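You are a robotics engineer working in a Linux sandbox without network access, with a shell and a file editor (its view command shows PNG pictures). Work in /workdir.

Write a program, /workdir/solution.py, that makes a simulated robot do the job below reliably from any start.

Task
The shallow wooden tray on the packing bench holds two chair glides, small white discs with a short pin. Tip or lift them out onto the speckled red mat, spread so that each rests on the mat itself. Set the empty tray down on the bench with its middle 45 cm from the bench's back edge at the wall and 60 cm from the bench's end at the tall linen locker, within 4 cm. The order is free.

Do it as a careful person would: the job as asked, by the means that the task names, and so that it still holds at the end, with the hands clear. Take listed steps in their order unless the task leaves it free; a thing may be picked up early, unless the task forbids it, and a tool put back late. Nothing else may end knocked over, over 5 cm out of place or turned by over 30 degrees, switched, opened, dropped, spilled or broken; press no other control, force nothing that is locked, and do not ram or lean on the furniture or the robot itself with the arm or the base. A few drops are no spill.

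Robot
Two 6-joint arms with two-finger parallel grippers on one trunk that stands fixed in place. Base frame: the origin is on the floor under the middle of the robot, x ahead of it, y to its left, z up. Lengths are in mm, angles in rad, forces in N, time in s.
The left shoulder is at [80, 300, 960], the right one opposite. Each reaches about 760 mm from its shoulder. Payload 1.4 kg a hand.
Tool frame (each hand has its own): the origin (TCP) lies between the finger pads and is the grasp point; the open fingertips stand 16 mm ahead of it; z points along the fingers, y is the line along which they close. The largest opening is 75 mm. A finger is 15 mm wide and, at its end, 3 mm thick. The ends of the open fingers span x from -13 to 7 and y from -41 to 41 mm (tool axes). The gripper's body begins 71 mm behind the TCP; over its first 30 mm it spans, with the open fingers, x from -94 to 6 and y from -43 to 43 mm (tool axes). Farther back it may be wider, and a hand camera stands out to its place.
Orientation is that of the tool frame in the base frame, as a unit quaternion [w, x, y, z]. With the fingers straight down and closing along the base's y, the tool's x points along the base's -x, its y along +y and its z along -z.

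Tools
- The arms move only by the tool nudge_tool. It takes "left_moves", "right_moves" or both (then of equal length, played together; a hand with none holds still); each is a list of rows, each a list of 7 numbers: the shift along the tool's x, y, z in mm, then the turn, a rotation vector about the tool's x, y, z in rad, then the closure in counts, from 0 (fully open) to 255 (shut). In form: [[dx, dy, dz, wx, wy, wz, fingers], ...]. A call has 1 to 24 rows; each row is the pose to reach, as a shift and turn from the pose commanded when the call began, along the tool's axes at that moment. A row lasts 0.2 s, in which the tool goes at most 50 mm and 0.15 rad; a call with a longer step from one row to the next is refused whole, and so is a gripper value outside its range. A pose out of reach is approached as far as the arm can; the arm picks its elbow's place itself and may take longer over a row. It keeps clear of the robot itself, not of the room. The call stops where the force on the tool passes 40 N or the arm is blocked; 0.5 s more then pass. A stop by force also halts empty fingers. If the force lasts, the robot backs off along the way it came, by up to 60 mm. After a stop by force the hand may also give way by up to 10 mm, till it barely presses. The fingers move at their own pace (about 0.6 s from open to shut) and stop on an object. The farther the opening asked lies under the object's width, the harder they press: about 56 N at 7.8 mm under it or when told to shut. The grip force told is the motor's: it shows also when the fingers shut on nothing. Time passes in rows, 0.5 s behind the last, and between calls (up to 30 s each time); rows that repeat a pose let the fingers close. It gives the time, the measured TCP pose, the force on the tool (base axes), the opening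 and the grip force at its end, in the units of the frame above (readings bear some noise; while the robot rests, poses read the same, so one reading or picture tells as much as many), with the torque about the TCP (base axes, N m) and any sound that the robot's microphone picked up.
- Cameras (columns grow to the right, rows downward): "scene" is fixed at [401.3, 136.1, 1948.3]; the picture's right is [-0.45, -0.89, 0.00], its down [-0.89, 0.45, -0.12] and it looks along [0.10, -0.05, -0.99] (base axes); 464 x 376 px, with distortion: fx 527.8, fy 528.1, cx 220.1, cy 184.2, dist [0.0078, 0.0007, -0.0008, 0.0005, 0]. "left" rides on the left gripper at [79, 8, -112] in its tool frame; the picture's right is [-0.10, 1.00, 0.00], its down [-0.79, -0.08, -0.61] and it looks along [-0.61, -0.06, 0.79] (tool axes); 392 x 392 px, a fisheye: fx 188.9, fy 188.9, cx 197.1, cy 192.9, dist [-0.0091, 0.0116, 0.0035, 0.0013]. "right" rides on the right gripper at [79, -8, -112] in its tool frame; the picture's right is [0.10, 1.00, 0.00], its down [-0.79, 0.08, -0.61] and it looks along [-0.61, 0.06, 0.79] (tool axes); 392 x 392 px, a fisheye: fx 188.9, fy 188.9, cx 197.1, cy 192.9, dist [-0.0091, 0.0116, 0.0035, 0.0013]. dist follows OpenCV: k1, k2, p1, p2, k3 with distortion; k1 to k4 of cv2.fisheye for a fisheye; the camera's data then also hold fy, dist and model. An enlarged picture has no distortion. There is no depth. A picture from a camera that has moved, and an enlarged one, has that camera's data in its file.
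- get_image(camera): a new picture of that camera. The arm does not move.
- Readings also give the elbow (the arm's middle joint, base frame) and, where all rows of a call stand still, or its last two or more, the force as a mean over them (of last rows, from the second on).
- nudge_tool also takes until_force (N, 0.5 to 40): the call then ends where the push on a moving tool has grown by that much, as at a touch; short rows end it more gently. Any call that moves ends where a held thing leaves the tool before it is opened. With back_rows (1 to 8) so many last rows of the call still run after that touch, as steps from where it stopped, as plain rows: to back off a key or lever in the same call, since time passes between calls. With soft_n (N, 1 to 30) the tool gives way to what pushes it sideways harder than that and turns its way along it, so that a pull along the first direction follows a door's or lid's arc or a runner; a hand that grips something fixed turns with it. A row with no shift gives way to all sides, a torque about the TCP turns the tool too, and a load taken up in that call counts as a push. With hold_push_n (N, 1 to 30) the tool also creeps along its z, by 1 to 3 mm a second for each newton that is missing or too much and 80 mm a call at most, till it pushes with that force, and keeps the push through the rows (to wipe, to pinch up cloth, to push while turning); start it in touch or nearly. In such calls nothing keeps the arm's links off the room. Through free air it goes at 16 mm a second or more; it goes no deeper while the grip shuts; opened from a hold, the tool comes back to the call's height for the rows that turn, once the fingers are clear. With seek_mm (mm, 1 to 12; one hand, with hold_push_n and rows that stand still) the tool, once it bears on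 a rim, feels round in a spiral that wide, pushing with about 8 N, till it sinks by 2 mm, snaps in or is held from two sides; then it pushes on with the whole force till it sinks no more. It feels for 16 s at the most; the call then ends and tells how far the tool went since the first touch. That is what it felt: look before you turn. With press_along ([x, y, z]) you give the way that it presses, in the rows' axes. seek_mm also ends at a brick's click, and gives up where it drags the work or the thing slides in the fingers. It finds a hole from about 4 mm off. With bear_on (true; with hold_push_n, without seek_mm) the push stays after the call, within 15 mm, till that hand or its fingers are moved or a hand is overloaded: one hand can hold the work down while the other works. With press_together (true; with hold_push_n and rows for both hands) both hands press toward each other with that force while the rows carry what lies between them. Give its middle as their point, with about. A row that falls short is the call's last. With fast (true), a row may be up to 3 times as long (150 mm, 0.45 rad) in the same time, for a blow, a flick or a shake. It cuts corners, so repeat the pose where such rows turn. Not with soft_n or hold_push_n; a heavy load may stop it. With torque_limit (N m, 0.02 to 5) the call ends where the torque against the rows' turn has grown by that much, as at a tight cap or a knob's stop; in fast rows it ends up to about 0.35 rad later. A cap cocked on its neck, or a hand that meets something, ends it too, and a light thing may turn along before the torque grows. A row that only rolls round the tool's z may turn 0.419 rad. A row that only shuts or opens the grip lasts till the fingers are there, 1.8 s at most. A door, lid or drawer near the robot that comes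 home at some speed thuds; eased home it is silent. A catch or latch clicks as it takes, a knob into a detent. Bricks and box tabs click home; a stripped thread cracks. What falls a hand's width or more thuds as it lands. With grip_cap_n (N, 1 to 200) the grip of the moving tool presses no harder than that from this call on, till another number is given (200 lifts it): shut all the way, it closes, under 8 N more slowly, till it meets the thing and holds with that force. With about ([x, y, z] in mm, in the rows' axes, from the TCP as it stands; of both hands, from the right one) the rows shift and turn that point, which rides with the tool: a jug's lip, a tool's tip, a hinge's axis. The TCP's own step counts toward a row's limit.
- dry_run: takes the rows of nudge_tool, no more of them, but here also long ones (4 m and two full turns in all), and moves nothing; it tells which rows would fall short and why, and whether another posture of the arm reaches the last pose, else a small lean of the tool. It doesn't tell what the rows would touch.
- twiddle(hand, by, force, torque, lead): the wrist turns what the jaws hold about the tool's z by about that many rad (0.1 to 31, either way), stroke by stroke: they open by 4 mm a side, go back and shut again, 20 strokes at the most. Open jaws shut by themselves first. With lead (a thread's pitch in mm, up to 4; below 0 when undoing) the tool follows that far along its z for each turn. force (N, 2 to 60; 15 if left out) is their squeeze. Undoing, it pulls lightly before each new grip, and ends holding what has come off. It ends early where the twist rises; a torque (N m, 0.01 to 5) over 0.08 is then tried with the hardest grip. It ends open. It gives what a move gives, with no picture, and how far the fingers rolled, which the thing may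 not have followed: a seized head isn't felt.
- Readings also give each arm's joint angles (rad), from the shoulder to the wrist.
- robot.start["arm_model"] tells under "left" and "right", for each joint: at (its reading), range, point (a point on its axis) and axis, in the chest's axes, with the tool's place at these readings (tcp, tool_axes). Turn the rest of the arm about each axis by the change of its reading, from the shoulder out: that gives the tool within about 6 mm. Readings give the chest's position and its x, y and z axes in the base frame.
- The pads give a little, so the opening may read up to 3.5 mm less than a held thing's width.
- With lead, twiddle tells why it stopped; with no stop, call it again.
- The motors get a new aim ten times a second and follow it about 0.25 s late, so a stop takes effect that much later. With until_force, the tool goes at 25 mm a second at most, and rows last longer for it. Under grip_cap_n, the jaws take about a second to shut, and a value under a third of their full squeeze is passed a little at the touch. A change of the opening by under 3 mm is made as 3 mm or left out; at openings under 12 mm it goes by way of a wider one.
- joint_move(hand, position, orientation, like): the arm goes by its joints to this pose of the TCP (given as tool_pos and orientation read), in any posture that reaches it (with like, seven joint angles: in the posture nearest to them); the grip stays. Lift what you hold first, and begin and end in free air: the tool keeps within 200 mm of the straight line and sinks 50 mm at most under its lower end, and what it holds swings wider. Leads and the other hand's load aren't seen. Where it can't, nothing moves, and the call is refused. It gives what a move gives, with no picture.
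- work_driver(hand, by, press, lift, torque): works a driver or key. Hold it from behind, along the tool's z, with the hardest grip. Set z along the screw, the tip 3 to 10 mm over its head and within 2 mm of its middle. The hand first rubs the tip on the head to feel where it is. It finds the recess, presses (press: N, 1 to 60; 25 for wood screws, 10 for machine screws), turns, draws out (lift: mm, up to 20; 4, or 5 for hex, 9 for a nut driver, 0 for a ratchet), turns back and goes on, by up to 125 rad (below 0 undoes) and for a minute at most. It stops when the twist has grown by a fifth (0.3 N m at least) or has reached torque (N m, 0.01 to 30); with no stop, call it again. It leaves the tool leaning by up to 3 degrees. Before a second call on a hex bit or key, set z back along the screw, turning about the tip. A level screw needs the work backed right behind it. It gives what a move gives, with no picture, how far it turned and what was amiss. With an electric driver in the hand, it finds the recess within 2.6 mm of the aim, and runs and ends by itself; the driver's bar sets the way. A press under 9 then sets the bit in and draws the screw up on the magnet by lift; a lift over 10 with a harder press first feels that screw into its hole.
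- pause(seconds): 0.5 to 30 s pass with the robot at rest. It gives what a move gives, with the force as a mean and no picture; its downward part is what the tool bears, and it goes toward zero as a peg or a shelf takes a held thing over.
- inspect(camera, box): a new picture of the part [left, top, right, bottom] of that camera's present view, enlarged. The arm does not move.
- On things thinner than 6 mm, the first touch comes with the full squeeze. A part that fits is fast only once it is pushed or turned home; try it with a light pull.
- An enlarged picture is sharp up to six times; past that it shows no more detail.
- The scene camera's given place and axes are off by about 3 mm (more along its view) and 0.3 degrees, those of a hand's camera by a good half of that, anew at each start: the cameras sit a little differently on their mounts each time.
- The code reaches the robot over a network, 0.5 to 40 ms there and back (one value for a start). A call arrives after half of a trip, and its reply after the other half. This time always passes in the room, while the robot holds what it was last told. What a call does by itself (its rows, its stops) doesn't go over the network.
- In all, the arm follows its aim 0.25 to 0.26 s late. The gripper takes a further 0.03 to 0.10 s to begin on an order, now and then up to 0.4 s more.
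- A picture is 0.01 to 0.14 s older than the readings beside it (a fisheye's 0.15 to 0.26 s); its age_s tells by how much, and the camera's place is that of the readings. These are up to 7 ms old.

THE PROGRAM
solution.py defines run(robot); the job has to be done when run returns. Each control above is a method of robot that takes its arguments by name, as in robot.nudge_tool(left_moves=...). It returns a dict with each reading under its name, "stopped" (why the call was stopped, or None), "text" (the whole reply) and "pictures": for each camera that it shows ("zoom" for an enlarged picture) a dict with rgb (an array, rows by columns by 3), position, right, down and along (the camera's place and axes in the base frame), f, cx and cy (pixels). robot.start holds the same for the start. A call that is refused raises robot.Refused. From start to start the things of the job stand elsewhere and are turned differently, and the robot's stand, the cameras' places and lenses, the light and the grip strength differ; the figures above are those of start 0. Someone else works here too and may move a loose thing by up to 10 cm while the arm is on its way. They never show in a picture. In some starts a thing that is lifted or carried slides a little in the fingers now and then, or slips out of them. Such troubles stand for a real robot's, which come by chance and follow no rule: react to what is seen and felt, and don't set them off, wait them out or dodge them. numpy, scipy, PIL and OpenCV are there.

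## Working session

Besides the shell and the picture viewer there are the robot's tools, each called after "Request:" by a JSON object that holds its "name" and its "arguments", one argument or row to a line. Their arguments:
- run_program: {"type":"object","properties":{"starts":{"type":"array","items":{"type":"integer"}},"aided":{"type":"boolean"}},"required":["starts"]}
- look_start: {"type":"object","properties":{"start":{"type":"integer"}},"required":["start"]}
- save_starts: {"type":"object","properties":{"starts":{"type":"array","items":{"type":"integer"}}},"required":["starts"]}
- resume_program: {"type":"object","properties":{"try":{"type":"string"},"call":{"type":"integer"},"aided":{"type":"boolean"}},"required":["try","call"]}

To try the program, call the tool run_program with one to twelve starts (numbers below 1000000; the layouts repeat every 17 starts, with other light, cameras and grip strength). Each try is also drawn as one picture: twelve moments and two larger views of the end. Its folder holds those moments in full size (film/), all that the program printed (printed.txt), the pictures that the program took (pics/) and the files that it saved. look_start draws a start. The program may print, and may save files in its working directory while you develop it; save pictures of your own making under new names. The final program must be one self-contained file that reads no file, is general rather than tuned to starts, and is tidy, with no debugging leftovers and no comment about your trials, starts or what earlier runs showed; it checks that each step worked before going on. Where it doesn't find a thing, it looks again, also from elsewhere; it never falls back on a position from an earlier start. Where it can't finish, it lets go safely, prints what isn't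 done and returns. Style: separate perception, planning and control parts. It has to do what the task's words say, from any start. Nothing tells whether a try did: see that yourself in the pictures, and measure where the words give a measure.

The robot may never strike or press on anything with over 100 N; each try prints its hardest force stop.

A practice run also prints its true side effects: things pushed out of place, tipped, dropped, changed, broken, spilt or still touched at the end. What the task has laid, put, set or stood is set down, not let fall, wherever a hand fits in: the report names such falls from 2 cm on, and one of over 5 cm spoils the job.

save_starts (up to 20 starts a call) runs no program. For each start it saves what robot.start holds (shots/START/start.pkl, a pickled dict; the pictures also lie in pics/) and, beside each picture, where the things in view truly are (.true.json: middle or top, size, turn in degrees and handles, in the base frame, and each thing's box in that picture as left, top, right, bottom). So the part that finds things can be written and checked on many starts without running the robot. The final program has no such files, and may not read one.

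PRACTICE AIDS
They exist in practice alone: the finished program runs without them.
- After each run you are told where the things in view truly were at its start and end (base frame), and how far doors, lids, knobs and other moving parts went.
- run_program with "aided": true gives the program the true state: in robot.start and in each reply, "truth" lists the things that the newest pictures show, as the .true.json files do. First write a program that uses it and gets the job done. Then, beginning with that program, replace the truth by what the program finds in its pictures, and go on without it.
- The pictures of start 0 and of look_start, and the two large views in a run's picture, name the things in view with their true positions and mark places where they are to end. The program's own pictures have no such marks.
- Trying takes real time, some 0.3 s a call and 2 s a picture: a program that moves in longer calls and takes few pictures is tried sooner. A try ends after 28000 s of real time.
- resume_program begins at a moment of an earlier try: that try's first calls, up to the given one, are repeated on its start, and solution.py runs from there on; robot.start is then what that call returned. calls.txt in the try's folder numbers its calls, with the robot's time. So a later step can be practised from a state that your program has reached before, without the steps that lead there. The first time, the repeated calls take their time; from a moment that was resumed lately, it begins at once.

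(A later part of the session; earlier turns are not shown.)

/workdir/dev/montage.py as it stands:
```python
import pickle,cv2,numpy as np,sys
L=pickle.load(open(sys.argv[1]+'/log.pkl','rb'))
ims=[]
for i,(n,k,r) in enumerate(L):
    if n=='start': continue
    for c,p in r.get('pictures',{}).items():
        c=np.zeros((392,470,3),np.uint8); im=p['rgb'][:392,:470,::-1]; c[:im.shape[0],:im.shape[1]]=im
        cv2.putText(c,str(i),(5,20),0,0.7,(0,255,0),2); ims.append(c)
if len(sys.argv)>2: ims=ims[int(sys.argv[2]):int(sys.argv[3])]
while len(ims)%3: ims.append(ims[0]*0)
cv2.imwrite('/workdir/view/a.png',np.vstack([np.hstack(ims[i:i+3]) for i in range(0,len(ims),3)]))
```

Request:
{"name": "run_program", "arguments": {
  "starts": [17,19,24,27,28,31],
  "aided": true
}}

```text
start 17: the program ran to its end; ended at 20 s after 25 calls; force stops 0; side effects: none; picture: runs/007_start17/film.png
truly, at the start (base frame, mm): chair glide middle [578.0, 100.0, 871.0], turned 90.0 degrees; scouring pad middle [542.0, -118.0, 865.0], turned 172.0 degrees; chair glide middle [578.0, 40.0, 871.0], turned 90.0 degrees; capsule dish middle [578.0, 70.0, 869.0], turned 90.0 degrees; packing bench top [570.0, 100.0, 860.0], turned -90.0 degrees; rechargeable battery middle [491.0, -290.0, 871.0], turned -90.0 degrees; rechargeable battery middle [510.0, -290.0, 871.0], turned -90.0 degrees; battery tray middle [518.0, -290.0, 867.0], turned -90.0 degrees; rechargeable battery middle [529.0, -290.0, 871.0], turned -90.0 degrees; rechargeable battery middle [548.0, -290.0, 871.0], turned -90.0 degrees; battery test key middle [613.0, -285.0, 880.0], slid to -0.0 (shut 0.0, open 2.0); battery tester middle [631.0, -250.0, 874.0], turned -90.0 degrees; refill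 beaker middle [560.0, 550.0, 900.0], turned -90.0 degrees; tablet drawer middle [655.0, 320.0, 727.0], slid to 0.0 (shut 0.0, open 330.0); soap drawer middle [655.0, -140.0, 727.0], slid to -0.0 (shut 0.0, open 330.0); bag sealer middle [722.0, 370.0, 902.0], turned -90.0 degrees
truly, at the end (base frame, mm): chair glide middle [578.0, 100.0, 871.0], turned 90.0 degrees; scouring pad middle [542.0, -118.0, 865.0], turned 172.0 degrees; chair glide middle [578.0, 40.0, 871.0], turned 90.0 degrees; capsule dish middle [578.0, 70.0, 869.0], turned 90.0 degrees; packing bench top [570.0, 100.0, 860.0], turned -90.0 degrees; seal time dial middle [800.0, 214.0, 886.0], turned to 0.0 degrees (shut 0.0, open 200.0); rechargeable battery middle [491.0, -290.0, 871.0], turned -90.0 degrees; host's key card middle [728.0, -50.0, 861.0], turned 90.0 degrees; rechargeable battery middle [510.0, -290.0, 871.0], turned -90.0 degrees; battery tray middle [518.0, -290.0, 867.0], turned -90.0 degrees; bag sealer middle [722.0, 370.0, 902.0], turned -90.0 degrees; rechargeable battery middle [529.0, -290.0, 871.0], turned -90.0 degrees; tablet drawer middle [655.0, 320.0, 727.0], slid to 0.0 (shut 0.0, open 330.0); rechargeable battery middle [548.0, -290.0, 871.0], turned -90.0 degrees; sealer arm middle [800.0, 363.0, 1023.0], turned to -32.0 degrees (shut -32.0, open 0.0); welcome kit pouch middle [878.0, 100.0, 869.0], turned 90.0 degrees
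truly, parts that move: battery test key slides from 0 (shut) to 2 (open) mm: -0 at the start, -0 to -0 on the way, -0 at the end; tablet drawer slides from 0 (shut) to 330 (open) mm: 0 at the start, 0 to 0 on the way, 0 at the end; soap drawer slides from 0 (shut) to 330 (open) mm: -0 at the start, -0 to -0 on the way, -0 at the end; charge key slides from 0 (shut) to 2 (open) mm: -0 at the start, -0 to -0 on the way, -0 at the end; tester contact spring slides from 0 (shut) to 4 (open) mm: -0 at the start, -0 to -0 on the way, -0 at the end; sealer arm turns from -32 (shut) to 0 (open) degrees: -32 at the start, -32 to -32 on the way, -32 at the end; seal time dial turns from 0 (shut) to 200 (open) degrees: 0 at the start, 0 to 0 on the way, 0 at the end
go left [360. 300. 990.] err [-0.9 -0.7 -5.7] [ 0.4  0.9 -0.2] F [0.5, -0.2, -1.9] w 75.1 
go right [ 360. -300.  990.] err [-1.4 -0.4 -5.6] [-0.2  0.8  0.2] F [0.4, 0.4, -1.9] w 75.1 
go left [548.  50. 961.] err [1.3 1.3 6.9] [-0.3 -0.5  0.2] F [-0.3, 0.3, 1.5] w 28.2 
go left [568.  45. 926.] err [-0.7 -1.8  0.2] [0.1 0.  0. ] F [-1.1, 0.0, 2.1] w 28.2 
go left [548.  50. 961.] err [  0.5   1.7 -16.6] [ 0.7  1.3 -0.1] F [-1.3, 0.6, -3.1] w 28.2 
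go left [558. 145. 941.] err [ 1.3 -3.5 -0.2] [-0.4 -0.1 -0.6] F [0.5, -0.9, -1.0] w 45.2

start 19: the program ran to its end; ended at 20 s after 25 calls; force stops 0; side effects: none; picture: runs/007_start19/film.png
truly, at the start (base frame, mm): chair glide middle [600.0, 107.0, 871.0], turned 90.0 degrees; scouring pad middle [533.0, -120.0, 864.0], turned 107.0 degrees; chair glide middle [600.0, 47.0, 871.0], turned 90.0 degrees; capsule dish middle [600.0, 77.0, 869.0], turned 90.0 degrees; packing bench top [570.0, 150.0, 860.0], turned -90.0 degrees; rechargeable battery middle [513.0, -283.0, 871.0], turned -90.0 degrees; rechargeable battery middle [532.0, -283.0, 871.0], turned -90.0 degrees; battery tray middle [540.0, -283.0, 867.0], turned -90.0 degrees; rechargeable battery middle [551.0, -283.0, 871.0], turned -90.0 degrees; rechargeable battery middle [570.0, -283.0, 871.0], turned -90.0 degrees; battery test key middle [635.0, -278.0, 880.0], slid to -0.0 (shut 0.0, open 2.0); battery tester middle [653.0, -243.0, 874.0], turned -90.0 degrees; tablet drawer middle [655.0, 370.0, 727.0], slid to 0.0 (shut 0.0, open 330.0); refill beaker middle [560.0, 600.0, 900.0], turned -90.0 degrees; bag sealer middle [722.0, 420.0, 902.0], turned -90.0 degrees; soap drawer middle [655.0, -90.0, 727.0], slid to -0.0 (shut 0.0, open 330.0)
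truly, at the end (base frame, mm): chair glide middle [600.0, 107.0, 871.0], turned 90.0 degrees; scouring pad middle [533.0, -120.0, 864.0], turned 107.0 degrees; chair glide middle [600.0, 47.0, 871.0], turned 90.0 degrees; capsule dish middle [600.0, 77.0, 869.0], turned 90.0 degrees; packing bench top [570.0, 150.0, 860.0], turned -90.0 degrees; seal time dial middle [800.0, 264.0, 886.0], turned to 0.0 degrees (shut 0.0, open 200.0); host's key card middle [750.0, -43.0, 861.0], turned 90.0 degrees; rechargeable battery middle [513.0, -283.0, 871.0], turned -90.0 degrees; rechargeable battery middle [532.0, -283.0, 871.0], turned -90.0 degrees; battery tray middle [540.0, -283.0, 867.0], turned -90.0 degrees; rechargeable battery middle [551.0, -283.0, 871.0], turned -90.0 degrees; bag sealer middle [722.0, 420.0, 902.0], turned -90.0 degrees; tablet drawer middle [655.0, 370.0, 727.0], slid to 0.0 (shut 0.0, open 330.0); soap drawer middle [655.0, -90.0, 727.0], slid to -0.0 (shut 0.0, open 330.0); rechargeable battery middle [570.0, -283.0, 871.0], turned -90.0 degrees; welcome kit pouch middle [900.0, 107.0, 869.0], turned 90.0 degrees
truly, parts that move: battery test key slides from 0 (shut) to 2 (open) mm: -0 at the start, -0 to -0 on the way, -0 at the end; tablet drawer slides from 0 (shut) to 330 (open) mm: 0 at the start, 0 to 0 on the way, 0 at the end; soap drawer slides from 0 (shut) to 330 (open) mm: -0 at the start, -0 to -0 on the way, -0 at the end; linen locker door turns from 0 (shut) to 88 (open) degrees: 0 at the start, 0 to 0 on the way, 0 at the end; charge key slides from 0 (shut) to 2 (open) mm: -0 at the start, -0 to -0 on the way, -0 at the end; seal time dial turns from 0 (shut) to 200 (open) degrees: 0 at the start, 0 to 0 on the way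, 0 at the end; sealer arm turns from -32 (shut) to 0 (open) degrees: -32 at the start, -32 to -32 on the way, -32 at the end
go left [360. 300. 990.] err [-1.  -1.3 -4.5] [-0.1  1.  -0.4] F [0.2, -0.2, -2.3] w 75.0 
go right [ 360. -300.  990.] err [ 1.   0.7 -6.5] [-0.4  0.8  0.2] F [0.3, 0.2, -2.3] w 75.0 
go left [570.  57. 961.] err [-1.1  5.2 -2.8] [0.4 0.7 0.5] F [-5.8, 2.7, -1.6] w 27.6 
go left [590.  52. 926.] err [ 4.4 -2.6  8.4] [-0.4 -0.9  0.3] F [0.0, 1.1, 0.2] w 27.6 
go left [570.  57. 961.] err [  0.1  -0.7 -18. ] [ 0.5  1.2 -0.3] F [2.5, 0.3, -1.4] w 27.6 
go left [580. 152. 941.] err [ 0.2 -4.1  1.9] [-0.1 -0.5 -0.9] F [2.7, -0.7, -0.3] w 45.6

start 24: the program ran to its end; ended at 20 s after 25 calls; force stops 0; side effects: none; picture: runs/007_start24/film.png
truly, at the start (base frame, mm): chair glide middle [621.0, 200.0, 871.0], turned 90.0 degrees; scouring pad middle [596.0, -12.0, 865.0], turned -5.0 degrees; chair glide middle [621.0, 140.0, 871.0], turned 90.0 degrees; capsule dish middle [621.0, 170.0, 869.0], turned 90.0 degrees; packing bench top [570.0, 200.0, 860.0], turned -90.0 degrees; rechargeable battery middle [534.0, -190.0, 871.0], turned -90.0 degrees; rechargeable battery middle [553.0, -190.0, 871.0], turned -90.0 degrees; battery tray middle [561.0, -190.0, 867.0], turned -90.0 degrees; rechargeable battery middle [572.0, -190.0, 871.0], turned -90.0 degrees; rechargeable battery middle [591.0, -190.0, 871.0], turned -90.0 degrees; battery test key middle [656.0, -185.0, 880.0], slid to -0.0 (shut 0.0, open 2.0); battery tester middle [674.0, -150.0, 874.0], turned -90.0 degrees; tablet drawer middle [655.0, 420.0, 727.0], slid to 0.0 (shut 0.0, open 330.0); linen locker door middle [568.0, -610.0, 955.0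], turned to 0.0 degrees (shut 0.0, open 88.0); bag sealer middle [722.0, 470.0, 902.0], turned -90.0 degrees; refill beaker middle [560.0, 650.0, 900.0], turned -90.0 degrees
truly, at the end (base frame, mm): chair glide middle [621.0, 200.0, 871.0], turned 90.0 degrees; scouring pad middle [596.0, -12.0, 865.0], turned -5.0 degrees; chair glide middle [621.0, 140.0, 871.0], turned 90.0 degrees; capsule dish middle [621.0, 170.0, 869.0], turned 90.0 degrees; packing bench top [570.0, 200.0, 860.0], turned -90.0 degrees; seal time dial middle [800.0, 314.0, 886.0], turned to 0.0 degrees (shut 0.0, open 200.0); bag sealer middle [722.0, 470.0, 902.0], turned -90.0 degrees; host's key card middle [771.0, 50.0, 861.0], turned 90.0 degrees; tablet drawer middle [655.0, 420.0, 727.0], slid to 0.0 (shut 0.0, open 330.0); sealer arm middle [800.0, 463.0, 1023.0], turned to -32.0 degrees (shut -32.0, open 0.0); rechargeable battery middle [534.0, -190.0, 871.0], turned -90.0 degrees; rechargeable battery middle [553.0, -190.0, 871.0], turned -90.0 degrees; welcome kit pouch middle [921.0, 200.0, 869.0], turned 90.0 degrees; battery tray middle [561.0, -190.0, 867.0], turned -90.0 degrees; rechargeable battery middle [572.0, -190.0, 871.0], turned -90.0 degrees; soap drawer middle [655.0, -40.0, 727.0], slid to -0.0 (shut 0.0, open 330.0)
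truly, parts that move: battery test key slides from 0 (shut) to 2 (open) mm: -0 at the start, -0 to -0 on the way, -0 at the end; tablet drawer slides from 0 (shut) to 330 (open) mm: 0 at the start, 0 to 0 on the way, 0 at the end; linen locker door turns from 0 (shut) to 88 (open) degrees: 0 at the start, 0 to 0 on the way, 0 at the end; soap drawer slides from 0 (shut) to 330 (open) mm: -0 at the start, -0 to -0 on the way, -0 at the end; tester contact spring slides from 0 (shut) to 4 (open) mm: -0 at the start, -0 to -0 on the way, -0 at the end; charge key slides from 0 (shut) to 2 (open) mm: -0 at the start, -0 to -0 on the way, -0 at the end; seal time dial turns from 0 (shut) to 200 (open) degrees: 0 at the start, 0 to 0 on the way, 0 at the end; sealer arm turns from -32 (shut) to 0 (open) degrees: -32 at the start, -32 to -32 on the way, -32 at the end
go left [360. 300. 990.] err [ 0.1  2.4 -5.5] [0.3 0.7 0.1] F [0.6, -0.2, -2.3] w 75.0 
go right [ 360. -300.  990.] err [-0.6  0.  -3.7] [0.  0.7 0. ] F [0.4, -1.0, -1.5] w 75.0 
go left [591. 150. 961.] err [-1.6 -3.   5.6] [-0.  -0.5 -0.1] F [2.6, -1.0, 2.4] w 28.0 
go left [611. 145. 926.] err [2.2 1.2 0.8] [-0.1  0.2  0.2] F [0.3, -0.8, 1.6] w 28.0 
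go left [591. 150. 961.] err [  2.2   1.6 -15.7] [0.1 0.7 0.2] F [3.1, -0.2, 0.4] w 28.0 
go left [601. 245. 941.] err [-2.1 -1.6 10.7] [-0.4 -1.  -0.7] F [-4.7, 0.6, -1.6] w 46.0

start 27: the program ran to its end; ended at 21 s after 25 calls; force stops 0; side effects: none; picture: runs/007_start27/film.png
truly, at the start (base frame, mm): chair glide middle [650.0, 117.0, 871.0], turned 90.0 degrees; scouring pad middle [662.0, -95.0, 865.0], turned 173.0 degrees; chair glide middle [650.0, 57.0, 871.0], turned 90.0 degrees; capsule dish middle [650.0, 87.0, 869.0], turned 90.0 degrees; packing bench top [620.0, 150.0, 860.0], turned -90.0 degrees; rechargeable battery middle [563.0, -273.0, 871.0], turned -90.0 degrees; rechargeable battery middle [582.0, -273.0, 871.0], turned -90.0 degrees; battery tray middle [590.0, -273.0, 867.0], turned -90.0 degrees; rechargeable battery middle [601.0, -273.0, 871.0], turned -90.0 degrees; rechargeable battery middle [620.0, -273.0, 871.0], turned -90.0 degrees; battery test key middle [685.0, -268.0, 880.0], slid to -0.0 (shut 0.0, open 2.0); battery tester middle [703.0, -233.0, 874.0], turned -90.0 degrees; tablet drawer middle [705.0, 370.0, 727.0], slid to 0.0 (shut 0.0, open 330.0); refill beaker middle [610.0, 600.0, 900.0], turned -90.0 degrees; bag sealer middle [772.0, 420.0, 902.0], turned -90.0 degrees; soap drawer middle [705.0, -90.0, 727.0], slid to -0.0 (shut 0.0, open 330.0)
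truly, at the end (base frame, mm): chair glide middle [650.0, 117.0, 871.0], turned 90.0 degrees; scouring pad middle [662.0, -95.0, 865.0], turned 173.0 degrees; chair glide middle [650.0, 57.0, 871.0], turned 90.0 degrees; capsule dish middle [650.0, 87.0, 869.0], turned 90.0 degrees; packing bench top [620.0, 150.0, 860.0], turned -90.0 degrees; seal time dial middle [850.0, 264.0, 886.0], turned to 0.0 degrees (shut 0.0, open 200.0); host's key card middle [800.0, -33.0, 861.0], turned 90.0 degrees; bag sealer middle [772.0, 420.0, 902.0], turned -90.0 degrees; tablet drawer middle [705.0, 370.0, 727.0], slid to 0.0 (shut 0.0, open 330.0); rechargeable battery middle [563.0, -273.0, 871.0], turned -90.0 degrees; soap drawer middle [705.0, -90.0, 727.0], slid to -0.0 (shut 0.0, open 330.0); rechargeable battery middle [582.0, -273.0, 871.0], turned -90.0 degrees; welcome kit pouch middle [950.0, 117.0, 869.0], turned 90.0 degrees; sealer arm middle [850.0, 413.0, 1023.0], turned to -32.0 degrees (shut -32.0, open 0.0); battery tray middle [590.0, -273.0, 867.0], turned -90.0 degrees; rechargeable battery middle [601.0, -273.0, 871.0], turned -90.0 degrees
truly, parts that move: battery test key slides from 0 (shut) to 2 (open) mm: -0 at the start, -0 to -0 on the way, -0 at the end; tablet drawer slides from 0 (shut) to 330 (open) mm: 0 at the start, 0 to 0 on the way, 0 at the end; soap drawer slides from 0 (shut) to 330 (open) mm: -0 at the start, -0 to -0 on the way, -0 at the end; linen locker door turns from 0 (shut) to 88 (open) degrees: 0 at the start, 0 to 0 on the way, 0 at the end; seal time dial turns from 0 (shut) to 200 (open) degrees: 0 at the start, 0 to 0 on the way, 0 at the end; sealer arm turns from -32 (shut) to 0 (open) degrees: -32 at the start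, -32 to -32 on the way, -32 at the end
go left [360. 300. 990.] err [-1.4  1.7 -4.4] [ 0.3  0.9 -0.3] F [3.1, -0.9, -0.2] w 75.0 
go right [ 360. -300.  990.] err [ 0.  -0.6 -5.3] [-0.1  1.1 -0. ] F [0.3, -0.9, -1.1] w 75.0 
go left [620.  67. 961.] err [-2.8  1.5 -2. ] [-0.1  0.5  0.2] F [-7.1, 3.1, -1.6] w 28.2 
go left [640.  62. 926.] err [ 0.3 -1.3  3.8] [-0.  -0.3  0. ] F [-12.5, 5.1, -1.4] w 28.2 
go left [620.  67. 961.] err [  1.7   0.9 -18.2] [ 0.6  1.3 -0.1] F [2.0, -1.0, -0.6] w 28.2 
go left [630. 162. 941.] err [-0.5 -3.7  4.5] [-0.4 -0.5 -0.4] F [-1.4, 0.7, -2.8] w 45.3

start 28: the program ran to its end; ended at 18 s after 24 calls; force stops 0; side effects: none; picture: runs/007_start28/film.png
truly, at the start (base frame, mm): chair glide middle [600.0, 153.0, 871.0], turned 90.0 degrees; scouring pad middle [616.0, -45.0, 865.0], turned -29.0 degrees; chair glide middle [600.0, 93.0, 871.0], turned 90.0 degrees; capsule dish middle [600.0, 123.0, 869.0], turned 90.0 degrees; packing bench top [570.0, 100.0, 860.0], turned -90.0 degrees; rechargeable battery middle [513.0, -237.0, 871.0], turned -90.0 degrees; rechargeable battery middle [532.0, -237.0, 871.0], turned -90.0 degrees; battery tray middle [540.0, -237.0, 867.0], turned -90.0 degrees; rechargeable battery middle [551.0, -237.0, 871.0], turned -90.0 degrees; rechargeable battery middle [570.0, -237.0, 871.0], turned -90.0 degrees; battery test key middle [635.0, -232.0, 880.0], slid to -0.0 (shut 0.0, open 2.0); battery tester middle [653.0, -197.0, 874.0], turned -90.0 degrees; soap drawer middle [655.0, -140.0, 727.0], slid to -0.0 (shut 0.0, open 330.0); refill beaker middle [560.0, 550.0, 900.0], turned -90.0 degrees; linen locker door middle [568.0, -710.0, 955.0], turned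 to 0.0 degrees (shut 0.0, open 88.0)
truly, at the end (base frame, mm): chair glide middle [600.0, 153.0, 871.0], turned 90.0 degrees; scouring pad middle [616.0, -45.0, 865.0], turned -29.0 degrees; chair glide middle [600.0, 93.0, 871.0], turned 90.0 degrees; capsule dish middle [600.0, 123.0, 869.0], turned 90.0 degrees; packing bench top [570.0, 100.0, 860.0], turned -90.0 degrees; seal time dial middle [800.0, 214.0, 886.0], turned to 0.0 degrees (shut 0.0, open 200.0); bag sealer middle [722.0, 370.0, 902.0], turned -90.0 degrees; tablet drawer middle [655.0, 320.0, 727.0], slid to 0.0 (shut 0.0, open 330.0); host's key card middle [750.0, 3.0, 861.0], turned 90.0 degrees; sealer arm middle [800.0, 363.0, 1023.0], turned to -32.0 degrees (shut -32.0, open 0.0); rechargeable battery middle [513.0, -237.0, 871.0], turned -90.0 degrees; rechargeable battery middle [532.0, -237.0, 871.0], turned -90.0 degrees; battery tray middle [540.0, -237.0, 867.0], turned -90.0 degrees; rechargeable battery middle [551.0, -237.0, 871.0], turned -90.0 degrees; rechargeable battery middle [570.0, -237.0, 871.0], turned -90.0 degrees; welcome kit pouch middle [900.0, 153.0, 869.0], turned 90.0 degrees
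truly, parts that move: battery test key slides from 0 (shut) to 2 (open) mm: -0 at the start, -0 to -0 on the way, -0 at the end; soap drawer slides from 0 (shut) to 330 (open) mm: -0 at the start, -0 to -0 on the way, -0 at the end; linen locker door turns from 0 (shut) to 88 (open) degrees: 0 at the start, 0 to 0 on the way, 0 at the end; tester contact spring slides from 0 (shut) to 4 (open) mm: -0 at the start, -0 to -0 on the way, -0 at the end; sealer arm turns from -32 (shut) to 0 (open) degrees: -32 at the start, -32 to -32 on the way, -32 at the end; seal time dial turns from 0 (shut) to 200 (open) degrees: 0 at the start, 0 to 0 on the way, 0 at the end; tablet drawer slides from 0 (shut) to 330 (open) mm: 0 at the start, 0 to 0 on the way, 0 at the end
go right [ 360. -300.  990.] err [-0.5 -0.9 -1.6] [0.1 0.8 0. ] F [3.0, -0.6, -1.6] w 75.0 
go left [570. 103. 961.] err [2.8 0.2 6.9] [-0.3 -0.2  0.5] F [2.9, -0.3, 3.3] w 28.1 
go left [590.  98. 926.] err [-0.2 -0.5 -0.3] [-0.1  0.1  0.2] F [-0.1, 0.2, 1.9] w 28.1 
go left [570. 103. 961.] err [ -1.7   2.1 -19.8] [ 0.8  1.5 -0. ] F [0.1, 0.0, -1.4] w 28.1 
go left [580. 198. 941.] err [-2.3 -2.2 -0.5] [-0.4 -0.1 -0.7] F [2.7, -1.1, -2.5] w 45.1

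start 31: the program ran to its end; ended at 20 s after 25 calls; force stops 0; side effects: none; picture: runs/007_start31/film.png
truly, at the start (base frame, mm): chair glide middle [600.0, 247.0, 871.0], turned 90.0 degrees; scouring pad middle [572.0, 39.0, 865.0], turned -22.0 degrees; chair glide middle [600.0, 187.0, 871.0], turned 90.0 degrees; capsule dish middle [600.0, 217.0, 869.0], turned 90.0 degrees; packing bench top [570.0, 200.0, 860.0], turned -90.0 degrees; rechargeable battery middle [513.0, -143.0, 871.0], turned -90.0 degrees; rechargeable battery middle [532.0, -143.0, 871.0], turned -90.0 degrees; battery tray middle [540.0, -143.0, 867.0], turned -90.0 degrees; rechargeable battery middle [551.0, -143.0, 871.0], turned -90.0 degrees; rechargeable battery middle [570.0, -143.0, 871.0], turned -90.0 degrees; battery test key middle [635.0, -138.0, 880.0], slid to -0.0 (shut 0.0, open 2.0); battery tester middle [653.0, -103.0, 874.0], turned -90.0 degrees; tablet drawer middle [655.0, 420.0, 727.0], slid to 0.0 (shut 0.0, open 330.0); tester contact spring middle [672.0, -79.0, 884.0], slid to -0.0 (shut 0.0, open 4.0); linen locker door middle [568.0, -610.0, 955.0], turned to 0.0 degrees (shut 0.0, open 88.0); bag sealer middle [722.0, 470.0, 902.0], turned -90.0 degrees
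truly, at the end (base frame, mm): chair glide middle [600.0, 247.0, 871.0], turned 90.0 degrees; scouring pad middle [572.0, 39.0, 865.0], turned -22.0 degrees; chair glide middle [600.0, 187.0, 871.0], turned 90.0 degrees; capsule dish middle [600.0, 217.0, 869.0], turned 90.0 degrees; packing bench top [570.0, 200.0, 860.0], turned -90.0 degrees; seal time dial middle [800.0, 314.0, 886.0], turned to 0.0 degrees (shut 0.0, open 200.0); bag sealer middle [722.0, 470.0, 902.0], turned -90.0 degrees; host's key card middle [750.0, 97.0, 861.0], turned 90.0 degrees; tablet drawer middle [655.0, 420.0, 727.0], slid to 0.0 (shut 0.0, open 330.0); sealer arm middle [800.0, 463.0, 1023.0], turned to -32.0 degrees (shut -32.0, open 0.0); rechargeable battery middle [513.0, -143.0, 871.0], turned -90.0 degrees; rechargeable battery middle [532.0, -143.0, 871.0], turned -90.0 degrees; welcome kit pouch middle [900.0, 247.0, 869.0], turned 90.0 degrees; battery tray middle [540.0, -143.0, 867.0], turned -90.0 degrees; rechargeable battery middle [551.0, -143.0, 871.0], turned -90.0 degrees; refill beaker middle [560.0, 650.0, 900.0], turned -90.0 degrees
truly, parts that move: battery test key slides from 0 (shut) to 2 (open) mm: -0 at the start, -0 to -0 on the way, -0 at the end; tablet drawer slides from 0 (shut) to 330 (open) mm: 0 at the start, 0 to 0 on the way, 0 at the end; tester contact spring slides from 0 (shut) to 4 (open) mm: -0 at the start, -0 to -0 on the way, -0 at the end; linen locker door turns from 0 (shut) to 88 (open) degrees: 0 at the start, 0 to 0 on the way, 0 at the end; soap drawer slides from 0 (shut) to 330 (open) mm: -0 at the start, -0 to -0 on the way, -0 at the end; charge key slides from 0 (shut) to 2 (open) mm: -0 at the start, -0 to -0 on the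 way, -0 at the end; seal time dial turns from 0 (shut) to 200 (open) degrees: 0 at the start, 0 to 0 on the way, 0 at the end; sealer arm turns from -32 (shut) to 0 (open) degrees: -32 at the start, -32 to -32 on the way, -32 at the end
go left [360. 300. 990.] err [ 1.1  0.4 -4.5] [ 0.1  0.7 -0.2] F [-0.7, 1.0, -2.7] w 74.9 
go right [ 360. -300.  990.] err [ 0.1 -1.6 -5.6] [0.  0.6 0. ] F [0.2, 0.0, -2.0] w 74.9 
go left [570. 197. 961.] err [3.9 0.7 6.5] [ 0.2 -0.2  0.1] F [-0.3, -0.4, 2.0] w 28.5 
go left [590. 192. 926.] err [-1.4  1.8  0.2] [-0.1 -0.3  0.1] F [-2.0, 0.7, 1.6] w 28.5 
go left [570. 197. 961.] err [  0.6   0.  -18.4] [ 0.   1.5 -0.1] F [-0.8, -0.1, -3.7] w 28.5 
go left [580. 292. 941.] err [-1.1 -4.2 14.9] [ 0.1 -1.7 -0.3] F [-10.6, 1.1, -3.0] w 45.2
```

```bash
cd /workdir; python3 -c "
import pickle,cv2,numpy as np
rows=[]
for s in [17,19,24,27,28,31]:
    L=pickle.load(open(f'runs/007_start{s}/log.pkl','rb'))
    P=[list(r['pictures'].values())[0]['rgb'][:,:,::-1] for n,k,r in L if n in('get_image','inspect')]
    rows.append(np.hstack([cv2.resize(P[i],(int(P[i].shape[1]*260/P[i].shape[0]),260),interpolation=cv2.INTER_AREA) for i in (0,3,4,7,8)]))
cv2.imwrite('view/a.png',np.vstack(rows))
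"
```

```text
(no output)
```

View /workdir/view/a.png

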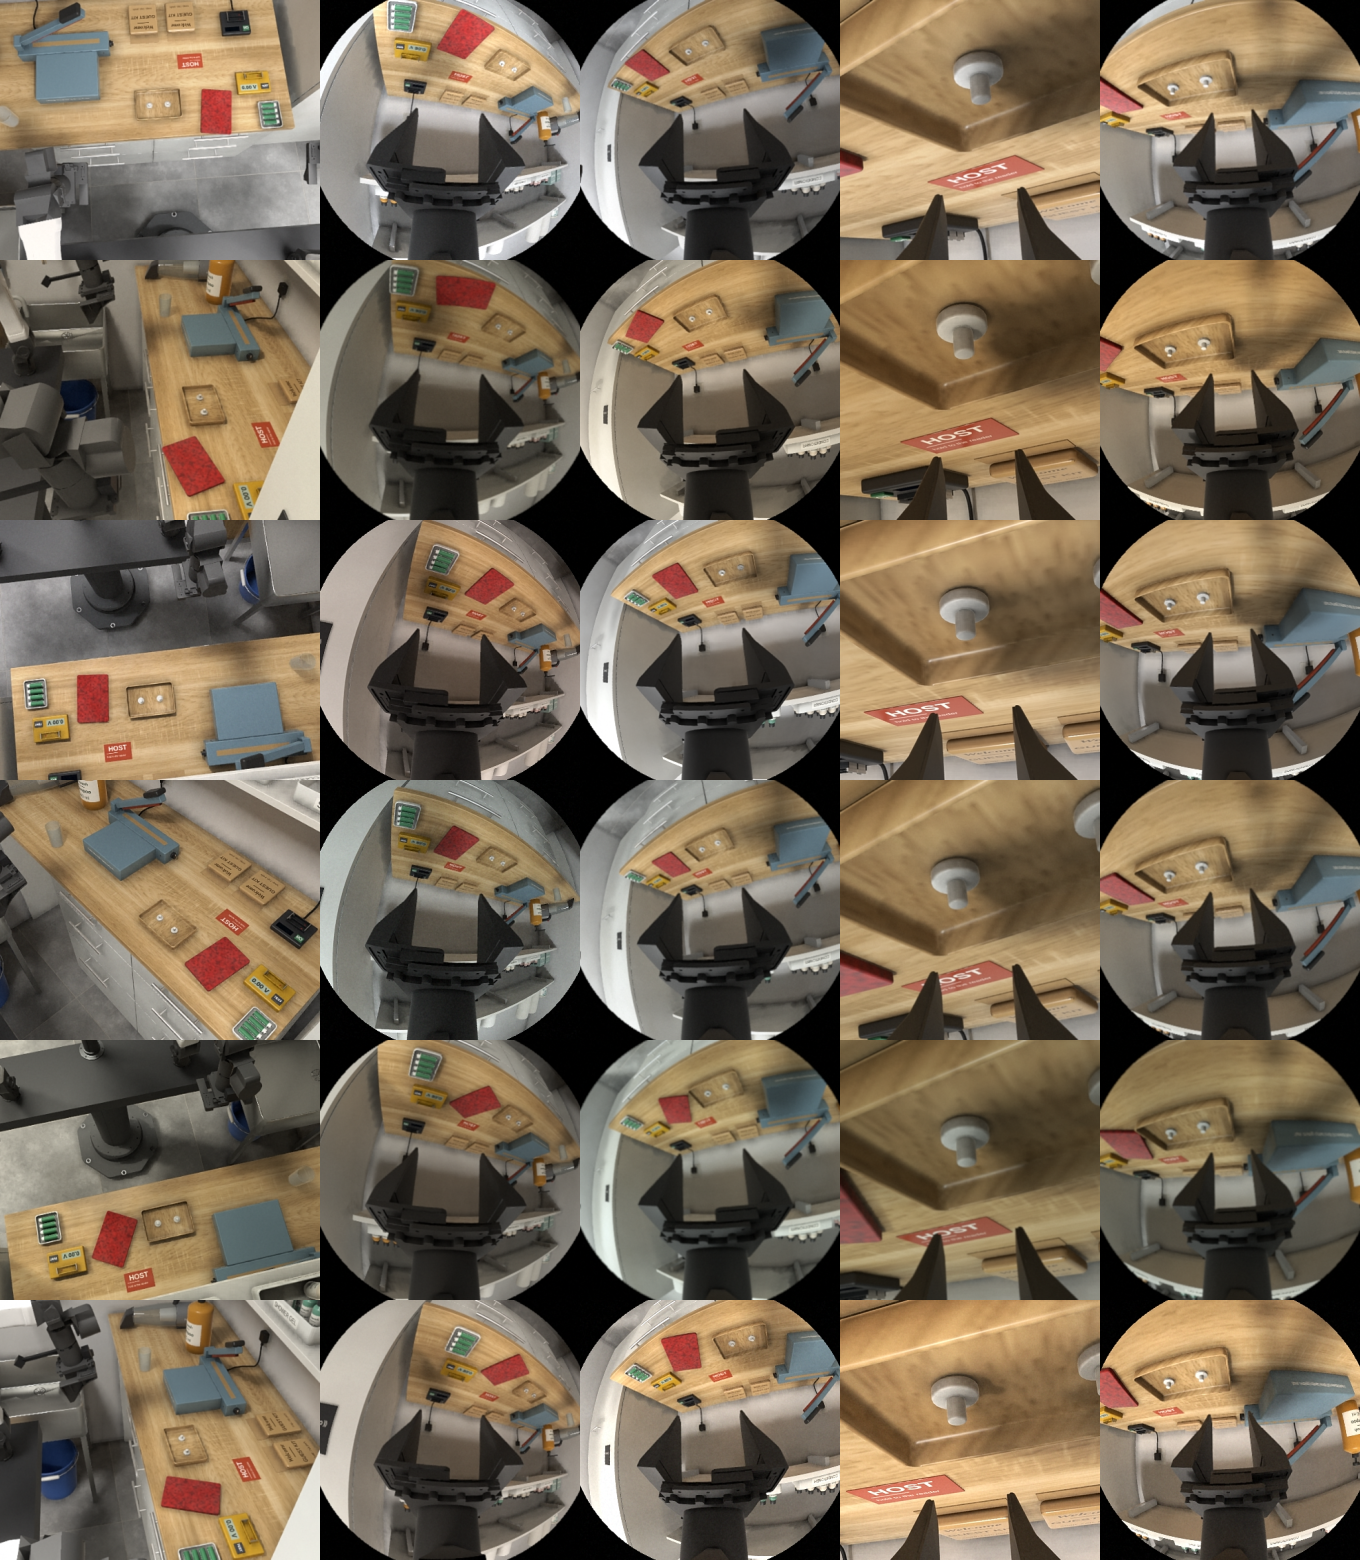

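Request:
{"name": "save_starts", "arguments": {
  "starts": [100,101,102,103,104,105,106,107,108,109,110,111,112,113,114,115,116,117,118,119]
}}

```text
shots/100: start.pkl, pics/000_scene.true.json, pics/000_right.true.json, pics/000_left.true.json
shots/101: start.pkl, pics/000_scene.true.json, pics/000_right.true.json, pics/000_left.true.json
shots/102: start.pkl, pics/000_scene.true.json, pics/000_right.true.json, pics/000_left.true.json
shots/103: start.pkl, pics/000_scene.true.json, pics/000_right.true.json, pics/000_left.true.json
shots/104: start.pkl, pics/000_scene.true.json, pics/000_right.true.json, pics/000_left.true.json
shots/105: start.pkl, pics/000_scene.true.json, pics/000_right.true.json, pics/000_left.true.json
shots/106: start.pkl, pics/000_scene.true.json, pics/000_right.true.json, pics/000_left.true.json
shots/107: start.pkl, pics/000_scene.true.json, pics/000_right.true.json, pics/000_left.true.json
shots/108: start.pkl, pics/000_scene.true.json, pics/000_right.true.json, pics/000_left.true.json
shots/109: start.pkl, pics/000_scene.true.json, pics/000_right.true.json, pics/000_left.true.json
shots/110: start.pkl, pics/000_scene.true.json, pics/000_right.true.json, pics/000_left.true.json
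shots/111: start.pkl, pics/000_scene.true.json, pics/000_right.true.json, pics/000_left.true.json
shots/112: start.pkl, pics/000_scene.true.json, pics/000_right.true.json, pics/000_left.true.json
shots/113: start.pkl, pics/000_scene.true.json, pics/000_right.true.json, pics/000_left.true.json
shots/114: start.pkl, pics/000_scene.true.json, pics/000_right.true.json, pics/000_left.true.json
shots/115: start.pkl, pics/000_scene.true.json, pics/000_right.true.json, pics/000_left.true.json
shots/116: start.pkl, pics/000_scene.true.json, pics/000_right.true.json, pics/000_left.true.json
shots/117: start.pkl, pics/000_scene.true.json, pics/000_right.true.json, pics/000_left.true.json
shots/118: start.pkl, pics/000_scene.true.json, pics/000_right.true.json, pics/000_left.true.json
shots/119: start.pkl, pics/000_scene.true.json, pics/000_right.true.json, pics/000_left.true.json
```

```bash
cd /workdir
cd dev; python3 -c "
import pickle,json
from cam import *
np.set_printoptions(precision=2,suppress=True,linewidth=200)
ims=[]
for s in range(100,120):
    d=pickle.load(open(f'../shots/{s}/start.pkl','rb')); p=d['pictures']['scene']
    T=json.load(open(f'../shots/{s}/pics/000_scene.true.json'))['things']
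    ims.append(cv2.resize(p['rgb'][:,:,::-1],(300,243),interpolation=cv2.INTER_AREA))
    f=p['rgb'].reshape(-1,3).astype(float); S=f.sum(1)+10; w=(f[:,0]-f[:,2])/S; y=(f[:,1]-f[:,2])/S; r=w-y
    m=(w>.12)&(y>.3*w)&(y<.85*w); n=(abs(w)<.08)&(S>200); rd=r>.25
    print(s,p['position'].round(),'L',np.round(d['left_tool_pos']),'R',np.round(d['right_tool_pos']),'wood',np.median(r[m]).round(3),np.median(y[m]).round(3),'neut',np.median(r[n]).round(3),np.median(y[n]).round(3),'red',np.median(r[rd]).round(2),np.median(y[rd]).round(2),[t['yaw'] for t in T if t['name']=='capsule dish'])
cv2.imwrite('../view/a.png',np.vstack([np.hstack(ims[i:i+5]) for i in range(0,20,5)]))
"
```

```text
100 [ 755.  167. 1921.] L [397. 298. 885.] R [ 399. -303.  884.] wood 0.088 0.1 neut 0.019 0.012 red 0.42 0.02 [90.0]
101 [ 157. -346. 1757.] L [393. 301. 888.] R [ 396. -300.  884.] wood 0.05 0.099 neut -0.013 0.008 red 0.36 0.01 [90.0]
102 [ 116. -437. 1693.] L [395. 299. 887.] R [ 397. -300.  884.] wood 0.086 0.12 neut 0.015 0.035 red 0.39 0.03 [90.0]
103 [ 289.   65. 1916.] L [398. 300. 886.] R [ 398. -297.  885.] wood 0.082 0.108 neut 0.012 0.015 red 0.41 0.02 [90.0]
104 [  33. -396. 1665.] L [ 236.  135. 1034.] R [ 397. -301.  884.] wood 0.062 0.097 neut -0.003 0.007 red 0.35 0.01 [90.0]
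105 [ 198.   36. 1930.] L [ 229.  150. 1034.] R [ 398. -299.  884.] wood 0.065 0.095 neut 0.0 0.002 red 0.39 0.01 [90.0]
106 [  73. -358. 1759.] L [ 234.  141. 1034.] R [ 398. -299.  884.] wood 0.092 0.121 neut 0.021 0.037 red 0.4 0.03 [90.0]
107 [ 208. -412. 1737.] L [397. 301. 886.] R [ 399. -299.  884.] wood 0.058 0.094 neut -0.005 0.005 red 0.36 0.01 [90.0]
108 [ 796.  192. 1897.] L [ 266.  201. 1034.] R [ 397. -303.  884.] wood 0.072 0.094 neut 0.005 0.002 red 0.4 0.01 [90.0]
109 [ 538.  207. 1955.] L [398. 302. 886.] R [ 398. -302.  884.] wood 0.069 0.083 neut 0.006 -0.007 red 0.39 0.0 [90.0]
110 [ 308.  191. 1930.] L [397. 303. 885.] R [ 399. -299.  884.] wood 0.063 0.099 neut -0.002 0.007 red 0.38 0.01 [90.0]
111 [ 397. -657. 1494.] L [ 266.  201. 1034.] R [ 399. -301.  885.] wood 0.08 0.111 neut 0.008 0.023 red 0.34 0.02 [90.0]
112 [-143.  723. 1378.] L [ 236.  140. 1034.] R [ 397. -300.  884.] wood 0.084 0.101 neut 0.019 0.015 red 0.3 0.06 [90.0]
113 [ 126.  173. 1888.] L [ 225.  490. 1034.] R [ 398. -301.  884.] wood 0.08 0.103 neut 0.012 0.013 red 0.4 0.02 [90.0]
114 [ 428. -581. 1604.] L [398. 302. 885.] R [ 396. -304.  884.] wood 0.072 0.106 neut 0.004 0.015 red 0.36 0.01 [90.0]
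115 [ 208.   -8. 1877.] L [396. 303. 887.] R [ 398. -302.  884.] wood 0.073 0.091 neut 0.004 -0.003 red 0.4 0.0 [90.0]
116 [ 384. -492. 1684.] L [397. 298. 885.] R [ 398. -300.  884.] wood 0.044 0.099 neut -0.02 0.004 red 0.35 0.01 [90.0]
117 [ 212.  -72. 1883.] L [ 286.  271. 1034.] R [ 399. -297.  885.] wood 0.067 0.099 neut 0.0 0.006 red 0.39 0.01 [90.0]
118 [ 383. -604. 1611.] L [393. 301. 891.] R [ 396. -303.  884.] wood 0.1 0.118 neut 0.024 0.03 red 0.41 0.03 [90.0]
119 [ 324. -545. 1701.] L [ 231.  144. 1034.] R [ 398. -301.  884.] wood 0.058 0.089 neut -0.008 -0.006 red 0.36 0.0 [90.0]
```

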